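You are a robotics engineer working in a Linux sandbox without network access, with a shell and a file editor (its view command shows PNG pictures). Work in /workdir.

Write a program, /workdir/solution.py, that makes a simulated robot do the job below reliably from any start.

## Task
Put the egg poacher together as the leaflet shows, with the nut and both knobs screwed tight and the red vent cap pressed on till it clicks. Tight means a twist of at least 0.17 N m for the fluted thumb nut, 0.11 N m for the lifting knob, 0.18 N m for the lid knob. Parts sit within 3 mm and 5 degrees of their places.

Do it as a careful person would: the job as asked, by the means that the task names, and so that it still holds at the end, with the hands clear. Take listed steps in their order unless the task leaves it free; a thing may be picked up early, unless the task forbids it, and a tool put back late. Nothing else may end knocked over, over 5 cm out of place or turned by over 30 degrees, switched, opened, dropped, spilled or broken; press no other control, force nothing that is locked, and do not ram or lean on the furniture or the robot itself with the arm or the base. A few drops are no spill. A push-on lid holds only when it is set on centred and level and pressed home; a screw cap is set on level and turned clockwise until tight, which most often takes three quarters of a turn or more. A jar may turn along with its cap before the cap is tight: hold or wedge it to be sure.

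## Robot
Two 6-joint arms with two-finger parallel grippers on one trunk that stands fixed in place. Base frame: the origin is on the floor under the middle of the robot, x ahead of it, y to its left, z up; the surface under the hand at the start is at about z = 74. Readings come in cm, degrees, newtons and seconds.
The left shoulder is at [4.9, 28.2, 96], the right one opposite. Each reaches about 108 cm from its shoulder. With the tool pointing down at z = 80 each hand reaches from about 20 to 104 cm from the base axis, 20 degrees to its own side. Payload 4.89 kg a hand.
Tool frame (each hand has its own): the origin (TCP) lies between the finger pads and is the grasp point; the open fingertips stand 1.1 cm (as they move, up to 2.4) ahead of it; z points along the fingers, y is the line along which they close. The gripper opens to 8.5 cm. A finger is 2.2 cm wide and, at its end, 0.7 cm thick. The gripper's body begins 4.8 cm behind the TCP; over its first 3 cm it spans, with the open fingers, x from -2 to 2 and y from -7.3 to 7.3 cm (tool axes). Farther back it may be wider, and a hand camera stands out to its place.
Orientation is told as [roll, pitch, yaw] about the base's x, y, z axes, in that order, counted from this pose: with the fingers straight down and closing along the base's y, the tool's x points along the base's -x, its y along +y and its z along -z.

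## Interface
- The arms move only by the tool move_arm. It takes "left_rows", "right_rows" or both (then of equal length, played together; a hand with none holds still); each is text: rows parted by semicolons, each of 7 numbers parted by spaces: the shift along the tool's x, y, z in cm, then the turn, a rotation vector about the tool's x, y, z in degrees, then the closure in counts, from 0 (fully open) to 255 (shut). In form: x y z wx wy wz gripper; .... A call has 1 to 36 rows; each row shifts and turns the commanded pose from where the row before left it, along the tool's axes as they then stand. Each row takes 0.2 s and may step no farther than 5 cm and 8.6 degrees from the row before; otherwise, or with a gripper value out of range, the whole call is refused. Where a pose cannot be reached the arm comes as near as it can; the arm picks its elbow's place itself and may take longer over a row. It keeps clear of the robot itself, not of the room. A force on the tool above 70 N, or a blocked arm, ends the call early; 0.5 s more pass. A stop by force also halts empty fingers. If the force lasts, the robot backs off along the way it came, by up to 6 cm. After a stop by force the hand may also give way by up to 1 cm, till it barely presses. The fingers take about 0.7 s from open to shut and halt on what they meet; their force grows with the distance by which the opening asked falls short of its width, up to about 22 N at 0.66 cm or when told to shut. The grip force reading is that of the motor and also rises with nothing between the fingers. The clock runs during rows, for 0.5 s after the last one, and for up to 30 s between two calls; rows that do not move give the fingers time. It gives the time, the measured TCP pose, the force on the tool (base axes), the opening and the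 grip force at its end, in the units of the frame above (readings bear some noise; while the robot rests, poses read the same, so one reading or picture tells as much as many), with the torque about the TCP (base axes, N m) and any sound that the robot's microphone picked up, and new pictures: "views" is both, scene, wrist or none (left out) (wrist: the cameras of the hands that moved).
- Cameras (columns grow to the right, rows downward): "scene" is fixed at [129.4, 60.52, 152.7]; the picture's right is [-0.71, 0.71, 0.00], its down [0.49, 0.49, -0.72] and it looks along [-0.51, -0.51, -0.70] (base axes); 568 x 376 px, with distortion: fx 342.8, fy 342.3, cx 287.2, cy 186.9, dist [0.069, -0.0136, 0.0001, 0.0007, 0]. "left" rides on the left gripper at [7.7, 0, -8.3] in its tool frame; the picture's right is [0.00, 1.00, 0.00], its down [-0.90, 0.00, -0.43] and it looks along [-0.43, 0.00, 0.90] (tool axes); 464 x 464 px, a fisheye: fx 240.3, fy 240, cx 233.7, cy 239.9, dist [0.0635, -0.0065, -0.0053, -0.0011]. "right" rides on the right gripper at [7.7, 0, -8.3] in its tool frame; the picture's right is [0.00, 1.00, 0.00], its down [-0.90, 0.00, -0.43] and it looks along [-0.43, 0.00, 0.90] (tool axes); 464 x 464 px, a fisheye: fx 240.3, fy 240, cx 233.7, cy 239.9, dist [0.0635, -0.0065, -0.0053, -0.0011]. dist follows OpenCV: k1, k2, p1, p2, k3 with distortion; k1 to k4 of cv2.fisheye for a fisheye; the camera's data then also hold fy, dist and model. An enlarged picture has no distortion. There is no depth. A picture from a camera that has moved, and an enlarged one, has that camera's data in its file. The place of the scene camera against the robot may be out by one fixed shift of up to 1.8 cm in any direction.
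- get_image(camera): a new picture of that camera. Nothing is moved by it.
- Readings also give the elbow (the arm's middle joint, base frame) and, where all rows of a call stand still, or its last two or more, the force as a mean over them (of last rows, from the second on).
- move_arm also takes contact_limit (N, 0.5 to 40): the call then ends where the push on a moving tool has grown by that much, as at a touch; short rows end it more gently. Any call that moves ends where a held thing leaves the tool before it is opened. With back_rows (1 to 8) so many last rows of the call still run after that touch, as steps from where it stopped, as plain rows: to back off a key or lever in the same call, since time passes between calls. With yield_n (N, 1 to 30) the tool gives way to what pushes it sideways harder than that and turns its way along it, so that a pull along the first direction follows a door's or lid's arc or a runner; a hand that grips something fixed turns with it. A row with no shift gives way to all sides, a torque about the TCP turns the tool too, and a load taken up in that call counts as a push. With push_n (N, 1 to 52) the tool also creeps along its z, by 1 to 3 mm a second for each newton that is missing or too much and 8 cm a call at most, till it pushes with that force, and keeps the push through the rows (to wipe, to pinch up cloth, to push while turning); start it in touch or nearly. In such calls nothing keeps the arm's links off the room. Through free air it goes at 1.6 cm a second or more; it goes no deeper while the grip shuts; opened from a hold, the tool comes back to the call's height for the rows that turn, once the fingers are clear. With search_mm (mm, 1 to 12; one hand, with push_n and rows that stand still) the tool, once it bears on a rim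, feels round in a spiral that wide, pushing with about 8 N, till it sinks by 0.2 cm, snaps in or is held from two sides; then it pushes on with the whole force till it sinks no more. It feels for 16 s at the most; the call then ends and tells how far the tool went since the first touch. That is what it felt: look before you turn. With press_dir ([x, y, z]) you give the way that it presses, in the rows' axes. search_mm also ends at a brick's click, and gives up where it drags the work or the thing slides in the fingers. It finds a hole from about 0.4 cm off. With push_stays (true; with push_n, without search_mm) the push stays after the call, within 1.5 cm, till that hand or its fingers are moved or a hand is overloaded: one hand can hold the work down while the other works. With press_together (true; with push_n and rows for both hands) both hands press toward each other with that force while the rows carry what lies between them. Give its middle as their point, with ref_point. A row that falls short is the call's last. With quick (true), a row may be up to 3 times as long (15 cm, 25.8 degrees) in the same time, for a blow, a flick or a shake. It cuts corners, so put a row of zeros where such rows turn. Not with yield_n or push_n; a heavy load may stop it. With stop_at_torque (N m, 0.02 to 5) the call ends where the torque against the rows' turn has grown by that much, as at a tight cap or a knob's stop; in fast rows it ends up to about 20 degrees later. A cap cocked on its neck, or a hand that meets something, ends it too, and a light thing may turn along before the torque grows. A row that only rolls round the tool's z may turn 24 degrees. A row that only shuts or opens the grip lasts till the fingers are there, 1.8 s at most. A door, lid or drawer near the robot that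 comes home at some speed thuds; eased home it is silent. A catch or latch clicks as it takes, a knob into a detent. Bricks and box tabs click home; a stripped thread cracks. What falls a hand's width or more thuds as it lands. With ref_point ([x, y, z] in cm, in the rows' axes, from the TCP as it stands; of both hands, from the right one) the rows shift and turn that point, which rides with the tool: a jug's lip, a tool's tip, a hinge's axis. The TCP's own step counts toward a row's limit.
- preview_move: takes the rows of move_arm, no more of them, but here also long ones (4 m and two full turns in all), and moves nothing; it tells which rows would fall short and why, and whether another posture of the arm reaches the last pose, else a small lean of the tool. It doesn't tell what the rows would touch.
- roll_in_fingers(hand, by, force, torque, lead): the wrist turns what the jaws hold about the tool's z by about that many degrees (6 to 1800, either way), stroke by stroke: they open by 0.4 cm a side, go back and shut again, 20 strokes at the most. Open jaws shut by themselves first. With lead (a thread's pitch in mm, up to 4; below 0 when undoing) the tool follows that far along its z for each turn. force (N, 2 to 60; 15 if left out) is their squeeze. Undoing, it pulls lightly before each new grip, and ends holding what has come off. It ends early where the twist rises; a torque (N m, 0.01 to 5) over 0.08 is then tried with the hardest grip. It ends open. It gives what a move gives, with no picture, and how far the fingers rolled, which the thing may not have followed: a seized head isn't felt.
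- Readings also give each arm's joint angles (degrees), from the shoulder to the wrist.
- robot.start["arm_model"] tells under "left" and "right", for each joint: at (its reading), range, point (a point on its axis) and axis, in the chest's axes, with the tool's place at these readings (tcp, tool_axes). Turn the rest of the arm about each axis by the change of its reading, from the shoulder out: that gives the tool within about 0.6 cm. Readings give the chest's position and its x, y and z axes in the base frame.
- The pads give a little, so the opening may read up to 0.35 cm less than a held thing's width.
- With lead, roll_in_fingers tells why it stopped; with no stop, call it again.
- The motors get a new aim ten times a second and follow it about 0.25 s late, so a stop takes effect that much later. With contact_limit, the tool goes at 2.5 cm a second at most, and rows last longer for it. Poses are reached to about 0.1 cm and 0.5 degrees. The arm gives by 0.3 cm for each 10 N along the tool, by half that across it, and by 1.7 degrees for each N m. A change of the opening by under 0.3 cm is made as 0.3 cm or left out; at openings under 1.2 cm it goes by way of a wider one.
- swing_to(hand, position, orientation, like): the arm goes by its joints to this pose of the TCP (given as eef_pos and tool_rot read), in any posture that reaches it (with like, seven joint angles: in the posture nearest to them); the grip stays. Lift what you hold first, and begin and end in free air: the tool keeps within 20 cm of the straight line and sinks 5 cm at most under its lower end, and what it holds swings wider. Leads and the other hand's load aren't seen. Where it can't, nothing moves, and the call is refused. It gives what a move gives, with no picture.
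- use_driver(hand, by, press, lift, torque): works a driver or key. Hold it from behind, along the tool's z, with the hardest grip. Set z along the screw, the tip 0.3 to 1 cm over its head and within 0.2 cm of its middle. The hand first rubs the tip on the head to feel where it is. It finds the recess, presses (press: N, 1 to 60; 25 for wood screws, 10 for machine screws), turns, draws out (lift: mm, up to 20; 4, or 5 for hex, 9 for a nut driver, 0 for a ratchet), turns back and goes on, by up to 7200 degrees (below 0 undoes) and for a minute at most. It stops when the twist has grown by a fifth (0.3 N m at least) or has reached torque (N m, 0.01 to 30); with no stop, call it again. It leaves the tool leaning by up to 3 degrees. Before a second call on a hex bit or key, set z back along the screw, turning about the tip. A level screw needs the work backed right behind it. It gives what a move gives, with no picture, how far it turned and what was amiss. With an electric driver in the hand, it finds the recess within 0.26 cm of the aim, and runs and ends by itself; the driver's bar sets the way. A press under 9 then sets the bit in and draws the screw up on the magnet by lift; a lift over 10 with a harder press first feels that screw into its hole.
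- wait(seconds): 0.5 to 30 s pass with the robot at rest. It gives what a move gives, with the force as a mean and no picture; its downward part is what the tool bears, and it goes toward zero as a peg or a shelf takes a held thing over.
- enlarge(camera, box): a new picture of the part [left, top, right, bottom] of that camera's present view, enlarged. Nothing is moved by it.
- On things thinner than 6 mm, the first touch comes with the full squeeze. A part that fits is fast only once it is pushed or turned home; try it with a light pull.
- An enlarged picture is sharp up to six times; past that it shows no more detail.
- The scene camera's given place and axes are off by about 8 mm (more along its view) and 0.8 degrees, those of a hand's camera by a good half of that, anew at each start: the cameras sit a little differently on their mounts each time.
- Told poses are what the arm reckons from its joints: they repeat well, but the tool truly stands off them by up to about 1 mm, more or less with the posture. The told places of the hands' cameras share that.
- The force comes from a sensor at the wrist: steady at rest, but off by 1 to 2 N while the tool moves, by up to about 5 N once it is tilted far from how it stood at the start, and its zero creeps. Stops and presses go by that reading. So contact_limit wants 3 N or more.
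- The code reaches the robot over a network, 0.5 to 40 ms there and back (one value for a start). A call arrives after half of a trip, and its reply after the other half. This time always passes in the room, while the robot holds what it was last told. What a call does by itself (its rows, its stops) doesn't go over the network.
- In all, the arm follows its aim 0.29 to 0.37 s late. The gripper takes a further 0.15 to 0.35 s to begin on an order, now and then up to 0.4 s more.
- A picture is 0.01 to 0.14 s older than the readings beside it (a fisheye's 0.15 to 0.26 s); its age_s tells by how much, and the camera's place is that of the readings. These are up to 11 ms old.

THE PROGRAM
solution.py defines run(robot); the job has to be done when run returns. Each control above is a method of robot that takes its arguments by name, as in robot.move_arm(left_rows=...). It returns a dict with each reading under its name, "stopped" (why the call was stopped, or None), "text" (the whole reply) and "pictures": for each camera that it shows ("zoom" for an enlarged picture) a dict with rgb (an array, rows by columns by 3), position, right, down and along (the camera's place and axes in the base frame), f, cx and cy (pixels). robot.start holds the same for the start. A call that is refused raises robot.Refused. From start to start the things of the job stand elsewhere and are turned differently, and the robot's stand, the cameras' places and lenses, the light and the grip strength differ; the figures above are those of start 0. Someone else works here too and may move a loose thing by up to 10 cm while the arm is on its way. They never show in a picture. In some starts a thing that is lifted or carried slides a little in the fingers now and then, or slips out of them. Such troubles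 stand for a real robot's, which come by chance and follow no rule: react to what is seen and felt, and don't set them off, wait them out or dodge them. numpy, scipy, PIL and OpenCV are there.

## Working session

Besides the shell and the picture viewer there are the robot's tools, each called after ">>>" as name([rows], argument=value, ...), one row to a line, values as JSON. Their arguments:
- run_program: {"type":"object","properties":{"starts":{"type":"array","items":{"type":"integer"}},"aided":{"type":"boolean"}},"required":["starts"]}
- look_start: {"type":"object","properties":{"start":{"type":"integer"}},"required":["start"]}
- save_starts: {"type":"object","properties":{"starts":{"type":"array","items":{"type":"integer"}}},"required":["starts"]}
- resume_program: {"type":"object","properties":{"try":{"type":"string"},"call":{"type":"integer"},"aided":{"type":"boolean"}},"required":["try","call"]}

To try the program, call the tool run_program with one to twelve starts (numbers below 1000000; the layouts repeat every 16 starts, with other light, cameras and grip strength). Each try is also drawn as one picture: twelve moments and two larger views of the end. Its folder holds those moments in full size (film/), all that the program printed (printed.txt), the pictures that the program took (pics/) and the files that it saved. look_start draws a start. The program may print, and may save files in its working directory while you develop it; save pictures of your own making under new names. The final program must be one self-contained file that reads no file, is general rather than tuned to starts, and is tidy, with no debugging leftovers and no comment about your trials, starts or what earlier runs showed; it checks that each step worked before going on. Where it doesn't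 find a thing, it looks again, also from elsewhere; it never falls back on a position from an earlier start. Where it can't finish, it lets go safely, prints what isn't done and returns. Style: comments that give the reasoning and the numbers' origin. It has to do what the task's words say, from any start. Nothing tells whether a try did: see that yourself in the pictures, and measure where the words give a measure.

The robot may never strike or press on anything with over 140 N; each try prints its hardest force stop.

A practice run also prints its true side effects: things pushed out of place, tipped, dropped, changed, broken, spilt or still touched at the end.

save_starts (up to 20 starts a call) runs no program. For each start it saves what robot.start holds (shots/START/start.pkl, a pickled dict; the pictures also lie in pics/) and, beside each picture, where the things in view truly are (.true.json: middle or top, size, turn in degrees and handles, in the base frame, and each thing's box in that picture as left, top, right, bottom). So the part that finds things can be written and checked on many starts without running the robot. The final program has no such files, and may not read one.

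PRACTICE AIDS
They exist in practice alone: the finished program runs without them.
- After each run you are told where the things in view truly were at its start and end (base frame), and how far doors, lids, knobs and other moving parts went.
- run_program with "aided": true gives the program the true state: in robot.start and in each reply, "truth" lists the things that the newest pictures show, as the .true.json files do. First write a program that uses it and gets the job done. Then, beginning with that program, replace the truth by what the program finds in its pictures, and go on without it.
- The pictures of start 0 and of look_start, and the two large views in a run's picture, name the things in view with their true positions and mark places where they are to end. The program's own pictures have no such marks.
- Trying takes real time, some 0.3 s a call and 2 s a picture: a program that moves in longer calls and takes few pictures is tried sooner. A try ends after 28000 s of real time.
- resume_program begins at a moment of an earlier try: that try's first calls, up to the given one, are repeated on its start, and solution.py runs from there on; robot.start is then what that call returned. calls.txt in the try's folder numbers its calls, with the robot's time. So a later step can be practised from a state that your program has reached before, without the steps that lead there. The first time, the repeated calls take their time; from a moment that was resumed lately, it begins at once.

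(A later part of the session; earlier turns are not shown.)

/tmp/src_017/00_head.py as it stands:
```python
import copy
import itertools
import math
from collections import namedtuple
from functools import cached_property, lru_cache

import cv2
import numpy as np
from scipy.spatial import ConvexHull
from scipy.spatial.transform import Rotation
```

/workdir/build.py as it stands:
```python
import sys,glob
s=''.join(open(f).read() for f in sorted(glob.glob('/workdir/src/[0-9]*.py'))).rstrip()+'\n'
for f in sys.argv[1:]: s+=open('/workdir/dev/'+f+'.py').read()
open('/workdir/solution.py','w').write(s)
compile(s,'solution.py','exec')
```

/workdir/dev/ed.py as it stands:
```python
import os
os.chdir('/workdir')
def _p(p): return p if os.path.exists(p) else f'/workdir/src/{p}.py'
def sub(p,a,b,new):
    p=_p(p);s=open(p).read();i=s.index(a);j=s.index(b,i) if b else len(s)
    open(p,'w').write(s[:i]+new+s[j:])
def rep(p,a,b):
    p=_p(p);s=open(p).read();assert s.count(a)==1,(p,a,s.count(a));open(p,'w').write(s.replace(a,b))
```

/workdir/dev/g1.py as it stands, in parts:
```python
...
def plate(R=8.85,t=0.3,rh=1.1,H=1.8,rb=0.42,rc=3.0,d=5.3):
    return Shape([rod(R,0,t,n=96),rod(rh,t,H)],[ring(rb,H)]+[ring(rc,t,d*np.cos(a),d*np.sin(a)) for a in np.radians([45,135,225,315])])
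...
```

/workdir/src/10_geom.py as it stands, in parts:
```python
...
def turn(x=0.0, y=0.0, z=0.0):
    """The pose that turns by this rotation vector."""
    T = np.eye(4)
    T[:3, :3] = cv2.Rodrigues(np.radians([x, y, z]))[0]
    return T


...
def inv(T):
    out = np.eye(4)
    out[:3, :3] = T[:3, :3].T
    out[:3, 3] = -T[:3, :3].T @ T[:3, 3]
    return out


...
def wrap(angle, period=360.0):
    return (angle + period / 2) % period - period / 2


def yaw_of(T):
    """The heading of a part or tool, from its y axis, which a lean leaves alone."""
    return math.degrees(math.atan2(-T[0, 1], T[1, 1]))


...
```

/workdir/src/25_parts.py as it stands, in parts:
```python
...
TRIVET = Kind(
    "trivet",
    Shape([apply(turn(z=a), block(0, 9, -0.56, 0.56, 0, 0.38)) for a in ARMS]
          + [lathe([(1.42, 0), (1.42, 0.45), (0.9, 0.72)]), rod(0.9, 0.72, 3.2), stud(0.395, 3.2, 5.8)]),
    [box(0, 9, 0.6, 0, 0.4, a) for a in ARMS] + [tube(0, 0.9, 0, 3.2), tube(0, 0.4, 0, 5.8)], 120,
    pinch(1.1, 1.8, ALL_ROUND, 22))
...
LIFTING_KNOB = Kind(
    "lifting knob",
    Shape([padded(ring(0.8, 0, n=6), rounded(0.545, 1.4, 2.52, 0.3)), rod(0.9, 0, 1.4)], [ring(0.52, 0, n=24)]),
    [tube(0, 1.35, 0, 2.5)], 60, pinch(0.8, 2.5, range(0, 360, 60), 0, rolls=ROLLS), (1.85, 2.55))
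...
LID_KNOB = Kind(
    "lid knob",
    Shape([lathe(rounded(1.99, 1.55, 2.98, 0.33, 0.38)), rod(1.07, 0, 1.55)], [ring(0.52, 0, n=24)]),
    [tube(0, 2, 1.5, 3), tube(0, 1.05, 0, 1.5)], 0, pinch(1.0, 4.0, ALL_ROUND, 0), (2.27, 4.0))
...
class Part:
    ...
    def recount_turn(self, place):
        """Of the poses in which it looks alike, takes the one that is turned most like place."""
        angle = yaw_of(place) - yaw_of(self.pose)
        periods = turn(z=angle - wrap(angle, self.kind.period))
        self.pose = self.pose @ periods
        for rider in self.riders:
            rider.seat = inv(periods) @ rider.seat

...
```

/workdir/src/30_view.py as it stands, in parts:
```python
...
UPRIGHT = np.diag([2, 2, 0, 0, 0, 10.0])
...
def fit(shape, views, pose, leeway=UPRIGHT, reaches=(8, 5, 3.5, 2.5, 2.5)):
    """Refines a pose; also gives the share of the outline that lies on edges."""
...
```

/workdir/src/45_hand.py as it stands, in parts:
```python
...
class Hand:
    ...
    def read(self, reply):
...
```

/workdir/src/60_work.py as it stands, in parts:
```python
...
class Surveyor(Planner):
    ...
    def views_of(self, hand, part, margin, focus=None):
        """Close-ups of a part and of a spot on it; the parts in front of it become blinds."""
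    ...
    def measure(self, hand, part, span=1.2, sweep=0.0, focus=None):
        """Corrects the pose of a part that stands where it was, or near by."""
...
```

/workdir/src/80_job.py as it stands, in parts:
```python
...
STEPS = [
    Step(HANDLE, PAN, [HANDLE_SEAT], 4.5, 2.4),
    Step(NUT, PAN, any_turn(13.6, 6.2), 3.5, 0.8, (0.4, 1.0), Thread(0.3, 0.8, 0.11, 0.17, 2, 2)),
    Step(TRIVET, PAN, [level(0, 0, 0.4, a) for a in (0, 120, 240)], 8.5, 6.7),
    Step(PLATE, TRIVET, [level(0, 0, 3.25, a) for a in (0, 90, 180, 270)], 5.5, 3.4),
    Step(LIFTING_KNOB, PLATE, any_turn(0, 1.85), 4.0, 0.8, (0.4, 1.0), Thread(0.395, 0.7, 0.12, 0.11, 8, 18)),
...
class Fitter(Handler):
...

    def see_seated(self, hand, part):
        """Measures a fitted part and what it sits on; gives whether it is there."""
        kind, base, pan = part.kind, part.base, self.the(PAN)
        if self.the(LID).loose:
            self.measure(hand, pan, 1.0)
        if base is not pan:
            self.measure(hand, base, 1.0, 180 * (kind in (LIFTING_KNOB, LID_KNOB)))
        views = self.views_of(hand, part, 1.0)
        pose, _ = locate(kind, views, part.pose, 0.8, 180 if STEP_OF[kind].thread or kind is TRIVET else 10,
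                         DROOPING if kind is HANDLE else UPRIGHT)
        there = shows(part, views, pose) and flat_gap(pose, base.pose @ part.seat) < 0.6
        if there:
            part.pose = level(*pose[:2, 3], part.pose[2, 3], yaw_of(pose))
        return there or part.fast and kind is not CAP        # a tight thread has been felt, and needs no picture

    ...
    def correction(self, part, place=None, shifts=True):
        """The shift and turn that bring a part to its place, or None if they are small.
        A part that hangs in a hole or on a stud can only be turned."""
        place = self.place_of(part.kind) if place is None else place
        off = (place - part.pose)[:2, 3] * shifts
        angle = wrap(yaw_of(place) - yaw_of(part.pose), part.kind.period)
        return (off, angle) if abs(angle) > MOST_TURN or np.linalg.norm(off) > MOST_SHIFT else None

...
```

```bash
cd /workdir; cat runs/044_start99/printed.txt; tail -3 runs/044_start99/calls.txt | cut -c1-200; ls runs/044_start99/pics | sed 's/[0-9]*_//' | sort | uniq -c
python3 - <<'E'
exec(open('/workdir/dev/ed.py').read())
rep('80_job','''    def see_seated(self, hand, part):''','''    def tell_quarter(self, hand, plate):
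        """The plate looks alike after a quarter turn, but the trivet that the knob has
        clamped to it doesn't. Its arms show through the holes till the cups are in."""
        views = self.views_of(hand, plate.base, 1.0)
        plate.recount_turn(max((plate.pose @ turn(z=angle) for angle in range(0, 360, 90)),
                               key=lambda pose: fit(TRIVET.shape, views, pose @ inv(plate.seat), 0.3 * UPRIGHT)[1]))

    def see_seated(self, hand, part):''')
rep('80_job','''            self.measure(hand, base, 1.0, 180 * (kind in (LIFTING_KNOB, LID_KNOB)))
''','''            self.measure(hand, base, 1.0, 180 * (kind in (LIFTING_KNOB, LID_KNOB)))
        if kind is LIFTING_KNOB and base.riders == [part]:
            self.tell_quarter(hand, base)
''')
rep('80_job','''        angle = wrap(yaw_of(place) - yaw_of(part.pose), part.kind.period)
        return (off''','''        angle = wrap(yaw_of(place) - yaw_of(part.pose), 360 if part.riders else part.kind.period)
        return (off''')
rep('80_job','''        A part that hangs in a hole or on a stud can only be turned."""''','''        A part that hangs in a hole or on a stud can only be turned. With its knob on, the plate
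        turns the trivet along, and the two together fit the leaflet in one way only."""''')
E
python3 build.py hook st tr; grep -n "def wrap" -A4 src/10_geom.py; ls runs/044_start99/state_33* ; cat dev/resume.txt; grep -n "state_\|^33[5-9]" runs/044_start99/calls.txt | cut -c1-150
```

```text
Trying again, since the lid has slid in the fingers.
Trying again, since the lid has slid in the fingers.
The egg poacher is put together.
689 1372.4 s enlarge
690 1372.5 s enlarge
691 1379.0 s move_arm
      6 left.json
      6 left.png
      7 right.json
      7 right.png
      1 scene.json
      1 scene.png
    233 zoom.json
    233 zoom.png
57:def wrap(angle, period=360.0):
58-    return (angle + period / 2) % period - period / 2
59-
60-
61-def yaw_of(T):
runs/044_start99/state_337.pkl
040_start73/state_282.pkl
335:335 637.1 s move_arm
336:336 639.8 s move_arm
337:337 642.1 s move_arm
338:338 645.4 s move_arm
339:339 645.4 s enlarge
```

```bash
cd /workdir; echo 044_start99/state_337.pkl > dev/resume.txt; cat dev/x2.py; cat > dev/x6.py <<'E'

del STEPS[6:]
E
python3 build.py hook st tr x6
```

```text
STEPS[2:]=[]
```

>>> resume_program(try="044_start99", call=337)

```text
start 99: the program ran to its end; ended at 724 s after 50 calls; force stops 0; side effects: none; picture: runs/045_start99/film.png
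truly, at the start (base frame, cm): poacher pan middle [74.0, -2.2, 77.5], turned 90.0 degrees; pan handle middle [74.6, 22.1, 74.8], turned -96.0 degrees; three-armed trivet middle [49.5, 37.1, 76.9], turned 50.0 degrees; cup plate middle [48.9, -39.0, 74.9], turned 92.0 degrees; poaching cup middle [61.2, 9.0, 76.4], turned 149.0 degrees; poaching cup middle [82.0, 23.2, 76.4], turned -179.0 degrees; poaching cup middle [99.5, 22.3, 76.4], turned -179.0 degrees; poaching cup middle [62.8, 20.3, 76.4], turned -166.0 degrees; poacher lid middle [85.1, -31.3, 77.4], turned -9.0 degrees; finger guard middle [66.3, -23.9, 74.6], turned 58.0 degrees; fluted thumb nut middle [81.5, 16.1, 75.2], turned -133.0 degrees; lifting knob middle [87.3, 7.2, 75.2], turned 140.0 degrees; lid knob middle [80.6, -49.0, 75.5], turned 111.0 degrees; vent cap middle [91.7, 8.3, 74.8], turned -4.0 degrees; leaflet middle [44.1, -1.0, 87.3], turned 90.0 degrees
truly, at the end (base frame, cm): poacher pan middle [73.9, -2.2, 77.5], turned 89.0 degrees; pan handle middle [74.1, 13.8, 79.4], turned 90.0 degrees; three-armed trivet middle [74.7, -3.4, 77.4], turned -29.0 degrees; cup plate middle [73.7, -5.1, 78.6], turned 89.0 degrees; poaching cup middle [77.4, -1.5, 77.8], turned 44.0 degrees; poaching cup middle [82.0, 23.2, 76.4], turned -179.0 degrees; poaching cup middle [99.5, 22.3, 76.4], turned -179.0 degrees; poaching cup middle [62.8, 20.3, 76.4], turned -166.0 degrees; poacher lid middle [85.1, -31.3, 77.4], turned -9.0 degrees; finger guard middle [66.3, -23.9, 74.6], turned 58.0 degrees; fluted thumb nut middle [74.1, 8.6, 81.4], turned -84.0 degrees; lifting knob middle [73.8, -5.1, 80.8], turned -174.0 degrees; lid knob middle [80.6, -49.0, 75.5], turned 111.0 degrees; vent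 cap middle [91.7, 8.3, 74.8], turned -4.0 degrees
assembled
```

```bash
cd /workdir; cp -r src src_bak_ctx14; python3 build.py; wc solution.py; awk 'length>120' solution.py | wc -l; python3 -m pyflakes solution.py 2>&1 | head; python3 - <<'E'
import ast,re,collections
s=open('/workdir/solution.py').read();t=ast.parse(s)
names=set()
for n in ast.walk(t):
    if isinstance(n,(ast.FunctionDef,ast.ClassDef)): names.add(n.name)
    if isinstance(n,ast.Attribute) and isinstance(n.ctx,ast.Store): names.add(n.attr)
    if isinstance(n,ast.Name) and isinstance(n.ctx,ast.Store): names.add(n.id)
    if isinstance(n,ast.alias): names.add((n.asname or n.name))
    if isinstance(n,ast.arg): names.add(n.arg)
print([x for x in names if len(re.findall(r'\b'+x+r'\b',s))<2])
for f in ast.walk(t):
    if isinstance(f,ast.FunctionDef):
        st={n.id for n in ast.walk(f) if isinstance(n,ast.Name) and isinstance(n.ctx,ast.Store)}|{a.arg for a in f.args.args}
        ld={n.id for n in ast.walk(f) if isinstance(n,ast.Name) and isinstance(n.ctx,ast.Load)}
        u=st-ld-{'_','self'}
        if u: print(f.name,u)
E
grep -n -i "open(\|pickle\|debug\|trial\|start [0-9]\|truth\|TODO\|earlier run" solution.py; cat src/00_head.py src/10_geom.py src/20_shape.py src/40_arm.py
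```

```text
  2667  18155 140838 solution.py
0
python3.13: No module named pyflakes
[]
769:            trial = copy.copy(view)
770:            trial.pose = view.told @ mount
772:            now = trial.pixels(apply(pose, points))
773:            moved = [trial.pixels(apply(pose @ nudge(d), points)) for d in np.eye(6) * 0.01]
774:            moved += [trial.pixels(apply(pose, points), trial.pose @ nudge(d)) for d in np.eye(6) * 0.01]
"""Puts the egg poacher together in the leaflet's order.

The hand cameras first look over the table and are calibrated on one of the parts. Each
part is then found by fitting its shape to the edges in enlarged pictures: before it is
gripped, again in the fingers, and once more in its seat. It is lowered by touch, threads
are turned till the wrist feels the twist, and the cap is pressed till it is heard to snap.
A part that was moved or has fallen is looked for, stood up and taken anew.
"""
import copy
import itertools
import math
from collections import namedtuple
from contextlib import suppress
from functools import cached_property, lru_cache

import cv2
import numpy as np
from scipy.spatial import ConvexHull
from scipy.spatial.transform import Rotation


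# ----------------------------------------------------------------------------
# Poses: 4x4 matrices in the base frame; lengths in cm, angles in degrees
# ----------------------------------------------------------------------------

# The tool's axes at roll = pitch = yaw = 0, as the interface defines them.
TOOL_DOWN = np.diag([-1.0, 1.0, -1.0, 1.0])


def shift(x=0.0, y=0.0, z=0.0):
    T = np.eye(4)
    T[:3, 3] = x, y, z
    return T


def turn(x=0.0, y=0.0, z=0.0):
    """The pose that turns by this rotation vector."""
    T = np.eye(4)
    T[:3, :3] = cv2.Rodrigues(np.radians([x, y, z]))[0]
    return T


def level(x, y, z, yaw=0.0):
    """An upright pose."""
    c, s = math.cos(math.radians(yaw)), math.sin(math.radians(yaw))
    return np.array([[c, -s, 0, x], [s, c, 0, y], [0, 0, 1, z], [0, 0, 0, 1.0]])


def tool_pose(point, yaw, lean=0.0):
    """Fingers down; with lean they point that far toward the heading yaw."""
    return level(*point, yaw) @ turn(y=-lean) @ TOOL_DOWN


def inv(T):
    out = np.eye(4)
    out[:3, :3] = T[:3, :3].T
    out[:3, 3] = -T[:3, :3].T @ T[:3, 3]
    return out


def raised(poses, height):
    return shift(z=height) @ poses


def apply(T, points):
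    return np.asarray(points, float) @ T[:3, :3].T + T[:3, 3]


def nudge(six):
    """The pose of a small shift and rotation vector."""
    return shift(*six[:3]) @ turn(*six[3:])


def six_of(T):
    return np.r_[T[:3, 3], Rotation.from_matrix(T[:3, :3]).as_rotvec(degrees=True)]


def wrap(angle, period=360.0):
    return (angle + period / 2) % period - period / 2


def yaw_of(T):
    """The heading of a part or tool, from its y axis, which a lean leaves alone."""
    return math.degrees(math.atan2(-T[0, 1], T[1, 1]))


def tilt_of(T):
    return math.degrees(math.acos(np.clip(T[2, 2], -1, 1)))


def gap(A, B):
    """How far apart two poses are: (cm, degrees)."""
    d = six_of(inv(A) @ B)
    return np.linalg.norm(d[:3]), np.linalg.norm(d[3:])


def flat_gap(A, B):
    return math.hypot(A[0, 3] - B[0, 3], A[1, 3] - B[1, 3])


# ----------------------------------------------------------------------------
# Shapes: unions of convex solids, plus crisp lines such as the rims of holes
# ----------------------------------------------------------------------------

def ring(radius, z, x=0.0, y=0.0, n=48):
    a = np.arange(n) * 2 * np.pi / n
    return np.c_[x + radius * np.cos(a), y + radius * np.sin(a), np.full(n, float(z))]


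def lathe(profile, x=0.0, y=0.0, n=48):
    """The corners of a turned solid, from its (radius, height) pairs."""
    return np.vstack([ring(r, z, x, y, n) for r, z in profile])


def rod(radius, z0, z1, x=0.0, y=0.0, n=48):
    return lathe([(radius, z0), (radius, z1)], x, y, n)


def rounded(radius, z0, z1, fillet, below=0.0):
    """The profile of a rod whose upper and lower edges are rounded."""
    a = np.radians([0, 22.5, 45, 67.5, 90])
    top = zip(radius - fillet * (1 - np.cos(a)), z1 - fillet * (1 - np.sin(a)))
    foot = zip(radius - below * (1 - np.cos(a)), z0 + below * (1 - np.sin(a)))
    return [*(foot if below else [(radius, z0)]), *top]


def prism(outline, z0, z1):
    return np.array([(x, y, z) for z in (z0, z1) for x, y in outline], float)


def block(x0, x1, y0, y1, z0, z1):
    return prism([(x0, y0), (x1, y0), (x1, y1), (x0, y1)], z0, z1)


def stud(radius, z0, z1, x=0.0):
    """A pin or a threaded stud, with its chamfer."""
    return lathe([(radius, z0), (radius, z1 - 0.12), (radius - 0.11, z1)], x, n=24)


def padded(points, profile):
    """A polygon with round corners: the profile turned about each of its points."""
    return np.vstack([lathe(profile, x, y, n=24) for x, y, *_ in points])


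class Solid:
    """A convex solid: its faces' planes, and the two faces beside each edge.
    windows are upright holes (x, y, top, radius) through which one sees past it."""

    def __init__(self, corners, windows=()):
        self.corners, self.windows = corners, windows
        self.middle = corners.mean(0)
        self.radius = np.linalg.norm(corners - self.middle, axis=1).max()
        hull = ConvexHull(corners)
        faces, (a, k) = hull.equations, np.nonzero(hull.neighbors >= 0)
        b = hull.neighbors[a, k]
        bend = np.einsum("ij,ij->i", faces[a, :3], faces[b, :3])
        keep = (a < b) & (bend < 0.99999)
        a, b, k = a[keep], b[keep], k[keep]
        self.ends = np.c_[hull.simplices[a, (k + 1) % 3], hull.simplices[a, (k + 2) % 3]]
        self.sides = faces[a], faces[b]
        self.crisp = bend[keep] < 0.5          # bent by over 60 degrees
        self.planes = np.unique(faces.round(5), axis=0)

    def edges(self, eye):
        """The outline as seen from eye, and the crisp edges that face it."""
        a, b = (side[:, :3] @ eye + side[:, 3] > 0 for side in self.sides)
        return self.ends[(a != b) | (self.crisp & a)]

    def hides(self, points, eye, swell=-0.02):
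        """Which lines of sight pass through the solid, grown by swell."""
        rays = eye - points
        miss = np.linalg.norm(np.cross(rays, self.middle - points), axis=1) / np.linalg.norm(rays, axis=1)
        hidden = miss < self.radius + 0.3
        for x, y, top, radius in self.windows:
            heights = np.array([np.full(len(points), top), np.maximum(points[:, 2], self.corners[:, 2].min())])
            through = points + rays * ((heights - points[:, 2]) / rays[:, 2])[..., None]
            hidden &= np.hypot(through[..., 0] - x, through[..., 1] - y).max(0) > radius - swell
        at_point = points[hidden] @ self.planes[:, :3].T + self.planes[:, 3] - swell
        slope = rays[hidden] @ self.planes[:, :3].T
        cross = -at_point / np.where(abs(slope) < 1e-9, 1e-9, slope)
        enter = np.where(slope <= -1e-9, cross, 0).max(1)
        leave = np.where(slope > -1e-9, cross, 1).min(1)
        hidden[hidden] = np.maximum(enter, 0) < np.minimum(leave, 1)
        return hidden


class Shape:
    """What a camera sees of a part. While it stands upright, edges below floor
    are left out, since shadows and the table's reflection blur them."""

    def __init__(self, solids, lines=(), floor=0.05):
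        self.solids = [s if isinstance(s, Solid) else Solid(s) for s in solids]
        self.floor = floor
        pieces = [s.corners for s in self.solids] + list(lines)
        self.corners = np.vstack(pieces)
        self.first = np.cumsum([0] + [len(p) for p in pieces])
        loops = [np.arange(a, b) for a, b in zip(self.first[len(solids):], self.first[len(solids) + 1:])]
        self.lines = [np.c_[i, np.roll(i, -1)] for i in loops]
        low, high = self.corners.min(0), self.corners.max(0)
        self.middle, self.radius = (low + high) / 2, max(high - low) / 2

    def edge_points(self, eye, spacing):
        """Points on the edges that face eye, and the edges' directions."""
        ends = np.vstack([s.edges(eye) + i for s, i in zip(self.solids, self.first)] + self.lines)
        a, b = self.corners[ends[:, 0]], self.corners[ends[:, 1]]
        length = np.linalg.norm(b - a, axis=1)
        total = np.cumsum(length)
        at = np.arange(spacing / 2, total[-1], spacing)
        k = np.searchsorted(total, at)
        along = (b - a)[k] / length[k, None]
        return b[k] - along * (total[k] - at)[:, None], along

    def lowest(self, pose):
        return min(apply(pose, self.corners)[:, 2].min(), pose[2, 3])

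    def resting(self, pose, floor):
        """The pose raised or lowered till the shape touches this level."""
        return raised(pose, floor - self.lowest(pose))

    def about_middle(self, x=0.0, y=0.0, z=0.0):
        """The pose that turns the shape about its middle by this rotation vector."""
        return shift(*self.middle) @ turn(x, y, z) @ shift(*-self.middle)

    def unhidden(self, points, eye):
        seen = np.ones(len(points), bool)
        for solid in self.solids:
            seen[seen] = ~solid.hides(points[seen], eye)
        return seen


def tube(r0, r1, z0, z1, x=0.0):
    """A round obstacle: (is round, middle, middle radius, half sizes)."""
    radius, half_wall = ((r0 + r1) / 2, (r1 - r0) / 2) if r0 else (0, r1)
    return np.array([1, x, 0, (z0 + z1) / 2, radius, half_wall, 99, (z1 - z0) / 2]), 0


def box(x0, x1, half_width, z0, z1, yaw=0.0):
    """A square obstacle, told like a round one; yaw turns it about the part's axis."""
    return np.array([0, (x0 + x1) / 2, 0, (z0 + z1) / 2, 0, (x1 - x0) / 2, half_width, (z1 - z0) / 2]), yaw


def distance_to(body, pose, points):
    """The signed distance of each point from the obstacles that make up a body."""
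    best = np.inf
    for (is_round, x, y, z, radius, *half), yaw in body:
        p = apply(inv(pose @ level(0, 0, 0, yaw)), points) - (x, y, z)
        if is_round:
            p[..., 0] = np.hypot(p[..., 0], p[..., 1]) - radius
        out = abs(p) - half
        best = np.minimum(best, np.linalg.norm(np.maximum(out, 0), axis=-1) + np.minimum(out.max(-1), 0))
    return best


# ----------------------------------------------------------------------------
# An arm's reach and bulk
# ----------------------------------------------------------------------------

UP = np.array([0.0, 0.0, 1.0])
PAD_BALLS = 24


@lru_cache(maxsize=64)
def hand_balls(opening):
    """Balls (x, y, z, radius) that fill the gripper, by its stated sizes. The
    pads come first, and the last four are its body and camera."""
    tip, y = tip_ahead(opening), opening / 2
    pads = [(x, s * (y + 0.35), tip - z, 0.36)
            for s in (1, -1) for x in (-0.78, -0.26, 0.26, 0.78) for z in (0.34, 0.9, 1.5)]
    finger = [(x, y + 0.75, tip - z, 0.65) for x in (-0.45, 0.45) for z in (1.6, 2.4, 3.2)]
    finger += [(x, y + 1.5, tip - 4.8, 1.4) for x in (-0.6, 0.6)] + [(0, y / 2 + 3.4, -4.9, 1.9), (0, 4.6, -7.2, 2.2)]
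    body = [(0, 0, -8.7, 3.9), (0, 0, -12, 4.3), (8.2, 0, -9.5, 2.3), (5.5, 0, -11, 1.5)]
    return np.array(pads + [(x, s * y, z, r) for s in (1, -1) for x, y, z, r in finger] + body)


@lru_cache(maxsize=64)
def hand_solids(opening):
    """What the gripper hides of its own camera's view."""
    tip, y = tip_ahead(opening), opening / 2
    pad = block(-1.1, 1.1, y, y + 0.7, tip - 3.75, tip)
    back = np.vstack([block(-0.9, 0.9, y + 0.6, y + 1.4, tip - 1.0, tip - 0.8),
                      block(-1.3, 1.3, y, y + 1.7, tip - 4.8, tip - 3.8)])
    link = np.vstack([block(-1.9, 1.9, y + 0.1, y + 3.1, tip - 4.0, tip - 3.9), block(-2, 2, 0.6, 6.8, -8, -7)])
    body = block(-3.4, 3.4, -4, 4, -12, -4.8)
    return [Solid(s * [1, side, 1]) for s in (pad, back, link) for side in (1, -1)] + [Solid(body)]


class Arm:
    """The elbow-up posture of an arm, solved in closed form. A posture is six
    angles (radians): heading, upper arm from upright, elbow, wrist pitch from
    level, wrist swing, and the tool's roll from the arm's heading."""

    def __init__(self, model, chest):
        points, axes = np.array(model["point"]), np.array(model["axis"])
        self.shoulder = apply(chest, points[0])
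        side = (points - points[0]) @ axes[1]
        flat = points - np.outer(side, axes[1])
        self.inward = np.sign(side[1])
        self.offset = side[5]
        self.upper, self.fore = np.linalg.norm(flat[3] - flat[1]), np.linalg.norm(flat[4] - flat[3])
        self.wrist = abs((points[6] - points[5]) @ axes[5])
        self.spare = 0.0             # cm; grows if the arm touches something after all
        self.length = abs((np.array(model["tcp"]) - points[5]) @ axes[6])

    def solve(self, poses):
        """Postures for these poses, and which of them are within reach."""
        tool_x, tool_z = poses[..., :3, 0], poses[..., :3, 2]
        w = poses[..., :3, 3] - self.length * tool_z - self.shoulder
        out = np.maximum(np.hypot(w[..., 0], w[..., 1]), 20)
        heading = np.arctan2(w[..., 1], w[..., 0]) - np.arcsin(self.offset / out)
        ahead, left = self.plane(heading)
        pitch = np.arctan2(-(tool_z * ahead).sum(-1), -tool_z[..., 2])
        swing = np.arcsin(np.clip((tool_z * left).sum(-1), -1, 1))
        link = np.cos(pitch)[..., None] * ahead - np.sin(pitch)[..., None] * UP
        roll = np.arctan2(-(tool_x * np.cross(link, tool_z)).sum(-1), -(tool_x * link).sum(-1))
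        r, z = ((w - self.wrist * link) * ahead).sum(-1), (w - self.wrist * link)[..., 2]
        cosine = (r * r + z * z - self.upper ** 2 - self.fore ** 2) / (2 * self.upper * self.fore)
        elbow = np.arccos(np.clip(cosine, -1, 1))
        lift = np.arctan2(r, z) - np.arctan2(self.fore * np.sin(elbow), self.upper + self.fore * np.cos(elbow))
        # Well inside the joints' ranges: elbow 2 to 164, roll up to 175 degrees.
        ok = (elbow > math.radians(11)) & (elbow < math.radians(155)) & (abs(roll) < math.radians(166))
        return np.stack([heading, lift, elbow, pitch, swing, roll], -1), ok

    @staticmethod
    def plane(heading):
        c, s = np.cos(heading), np.sin(heading)
        return np.stack([c, s, 0 * c], -1), np.stack([-s, c, 0 * c], -1)

    def links(self, q):
        heading, lift, elbow, pitch, swing, roll = (q[..., k, None] for k in range(6))
        ahead, left = self.plane(heading[..., 0])
        bend = self.shoulder + self.upper * (np.sin(lift) * ahead + np.cos(lift) * UP)
        wrist = bend + self.fore * (np.sin(lift + elbow) * ahead + np.cos(lift + elbow) * UP)
        link = np.cos(pitch) * ahead - np.sin(pitch) * UP
        tool_z = np.sin(swing) * left - np.cos(swing) * np.cross(link, left)
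        tool_x = -np.cos(roll) * link - np.sin(roll) * np.cross(link, tool_z)
        return left, bend, wrist, wrist + self.offset * left + self.wrist * link, tool_x, tool_z

    def poses(self, q):
        *_, head, tool_x, tool_z = self.links(q)
        T = np.zeros(q.shape[:-1] + (4, 4))
        T[..., :3, :] = np.stack([tool_x, np.cross(tool_z, tool_x), tool_z, head + self.length * tool_z], -1)
        T[..., 3, 3] = 1
        return T

    def balls(self, q):
        """Balls that fill the links of this UR5e arm. The housing at the elbow is
        its bulkiest piece, and the one that comes nearest to the leaflet."""
        left, bend, wrist, head, _, tool_z = self.links(q)
        side = self.inward * left
        housing = bend + (self.shoulder - bend) * 3 / self.upper
        link = (head - wrist - self.offset * left) / self.wrist
        # Each run of balls: its two ends, the radii there, and how many.
        runs = [(self.shoulder + 13.9 * side, bend + 13.9 * side, 5.3, 5.3, 18),
                (housing + 10 * side, housing + 17 * side, 8.55, 8.55, 4),
                (bend, bend + 8 * side, 6.9, 6.9, 3),
                (bend + side, wrist + side, 6.3, 4.8, 12),
                (wrist - 1.5 * side, wrist + 13.4 * side, 5, 5, 5),
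                (wrist + 13.4 * side - 1.7 * link, head, 5, 5, 5),
                (head - 2 * tool_z, head + 9 * tool_z, 4.8, 4.5, 4)]
        points = [a + (b - a) * t for a, b, *_, n in runs for t in np.linspace(0, 1, n)]
        return np.stack(points, -2), np.concatenate([np.linspace(*run[2:]) for run in runs]) + self.spare
```

```bash
cd /workdir; sed -i 's/\btrial\b/mounted/g' src/30_view.py; grep -n "mounted" src/*.py; python3 build.py; awk 'length>120' solution.py; md5sum solution.py
```

```text
src/30_view.py:234:            mounted = copy.copy(view)
src/30_view.py:235:            mounted.pose = view.told @ mount
src/30_view.py:237:            now = mounted.pixels(apply(pose, points))
src/30_view.py:238:            moved = [mounted.pixels(apply(pose @ nudge(d), points)) for d in np.eye(6) * 0.01]
src/30_view.py:239:            moved += [mounted.pixels(apply(pose, points), mounted.pose @ nudge(d)) for d in np.eye(6) * 0.01]
0b9a238bd6ce0b81977620514950cf02  solution.py
```

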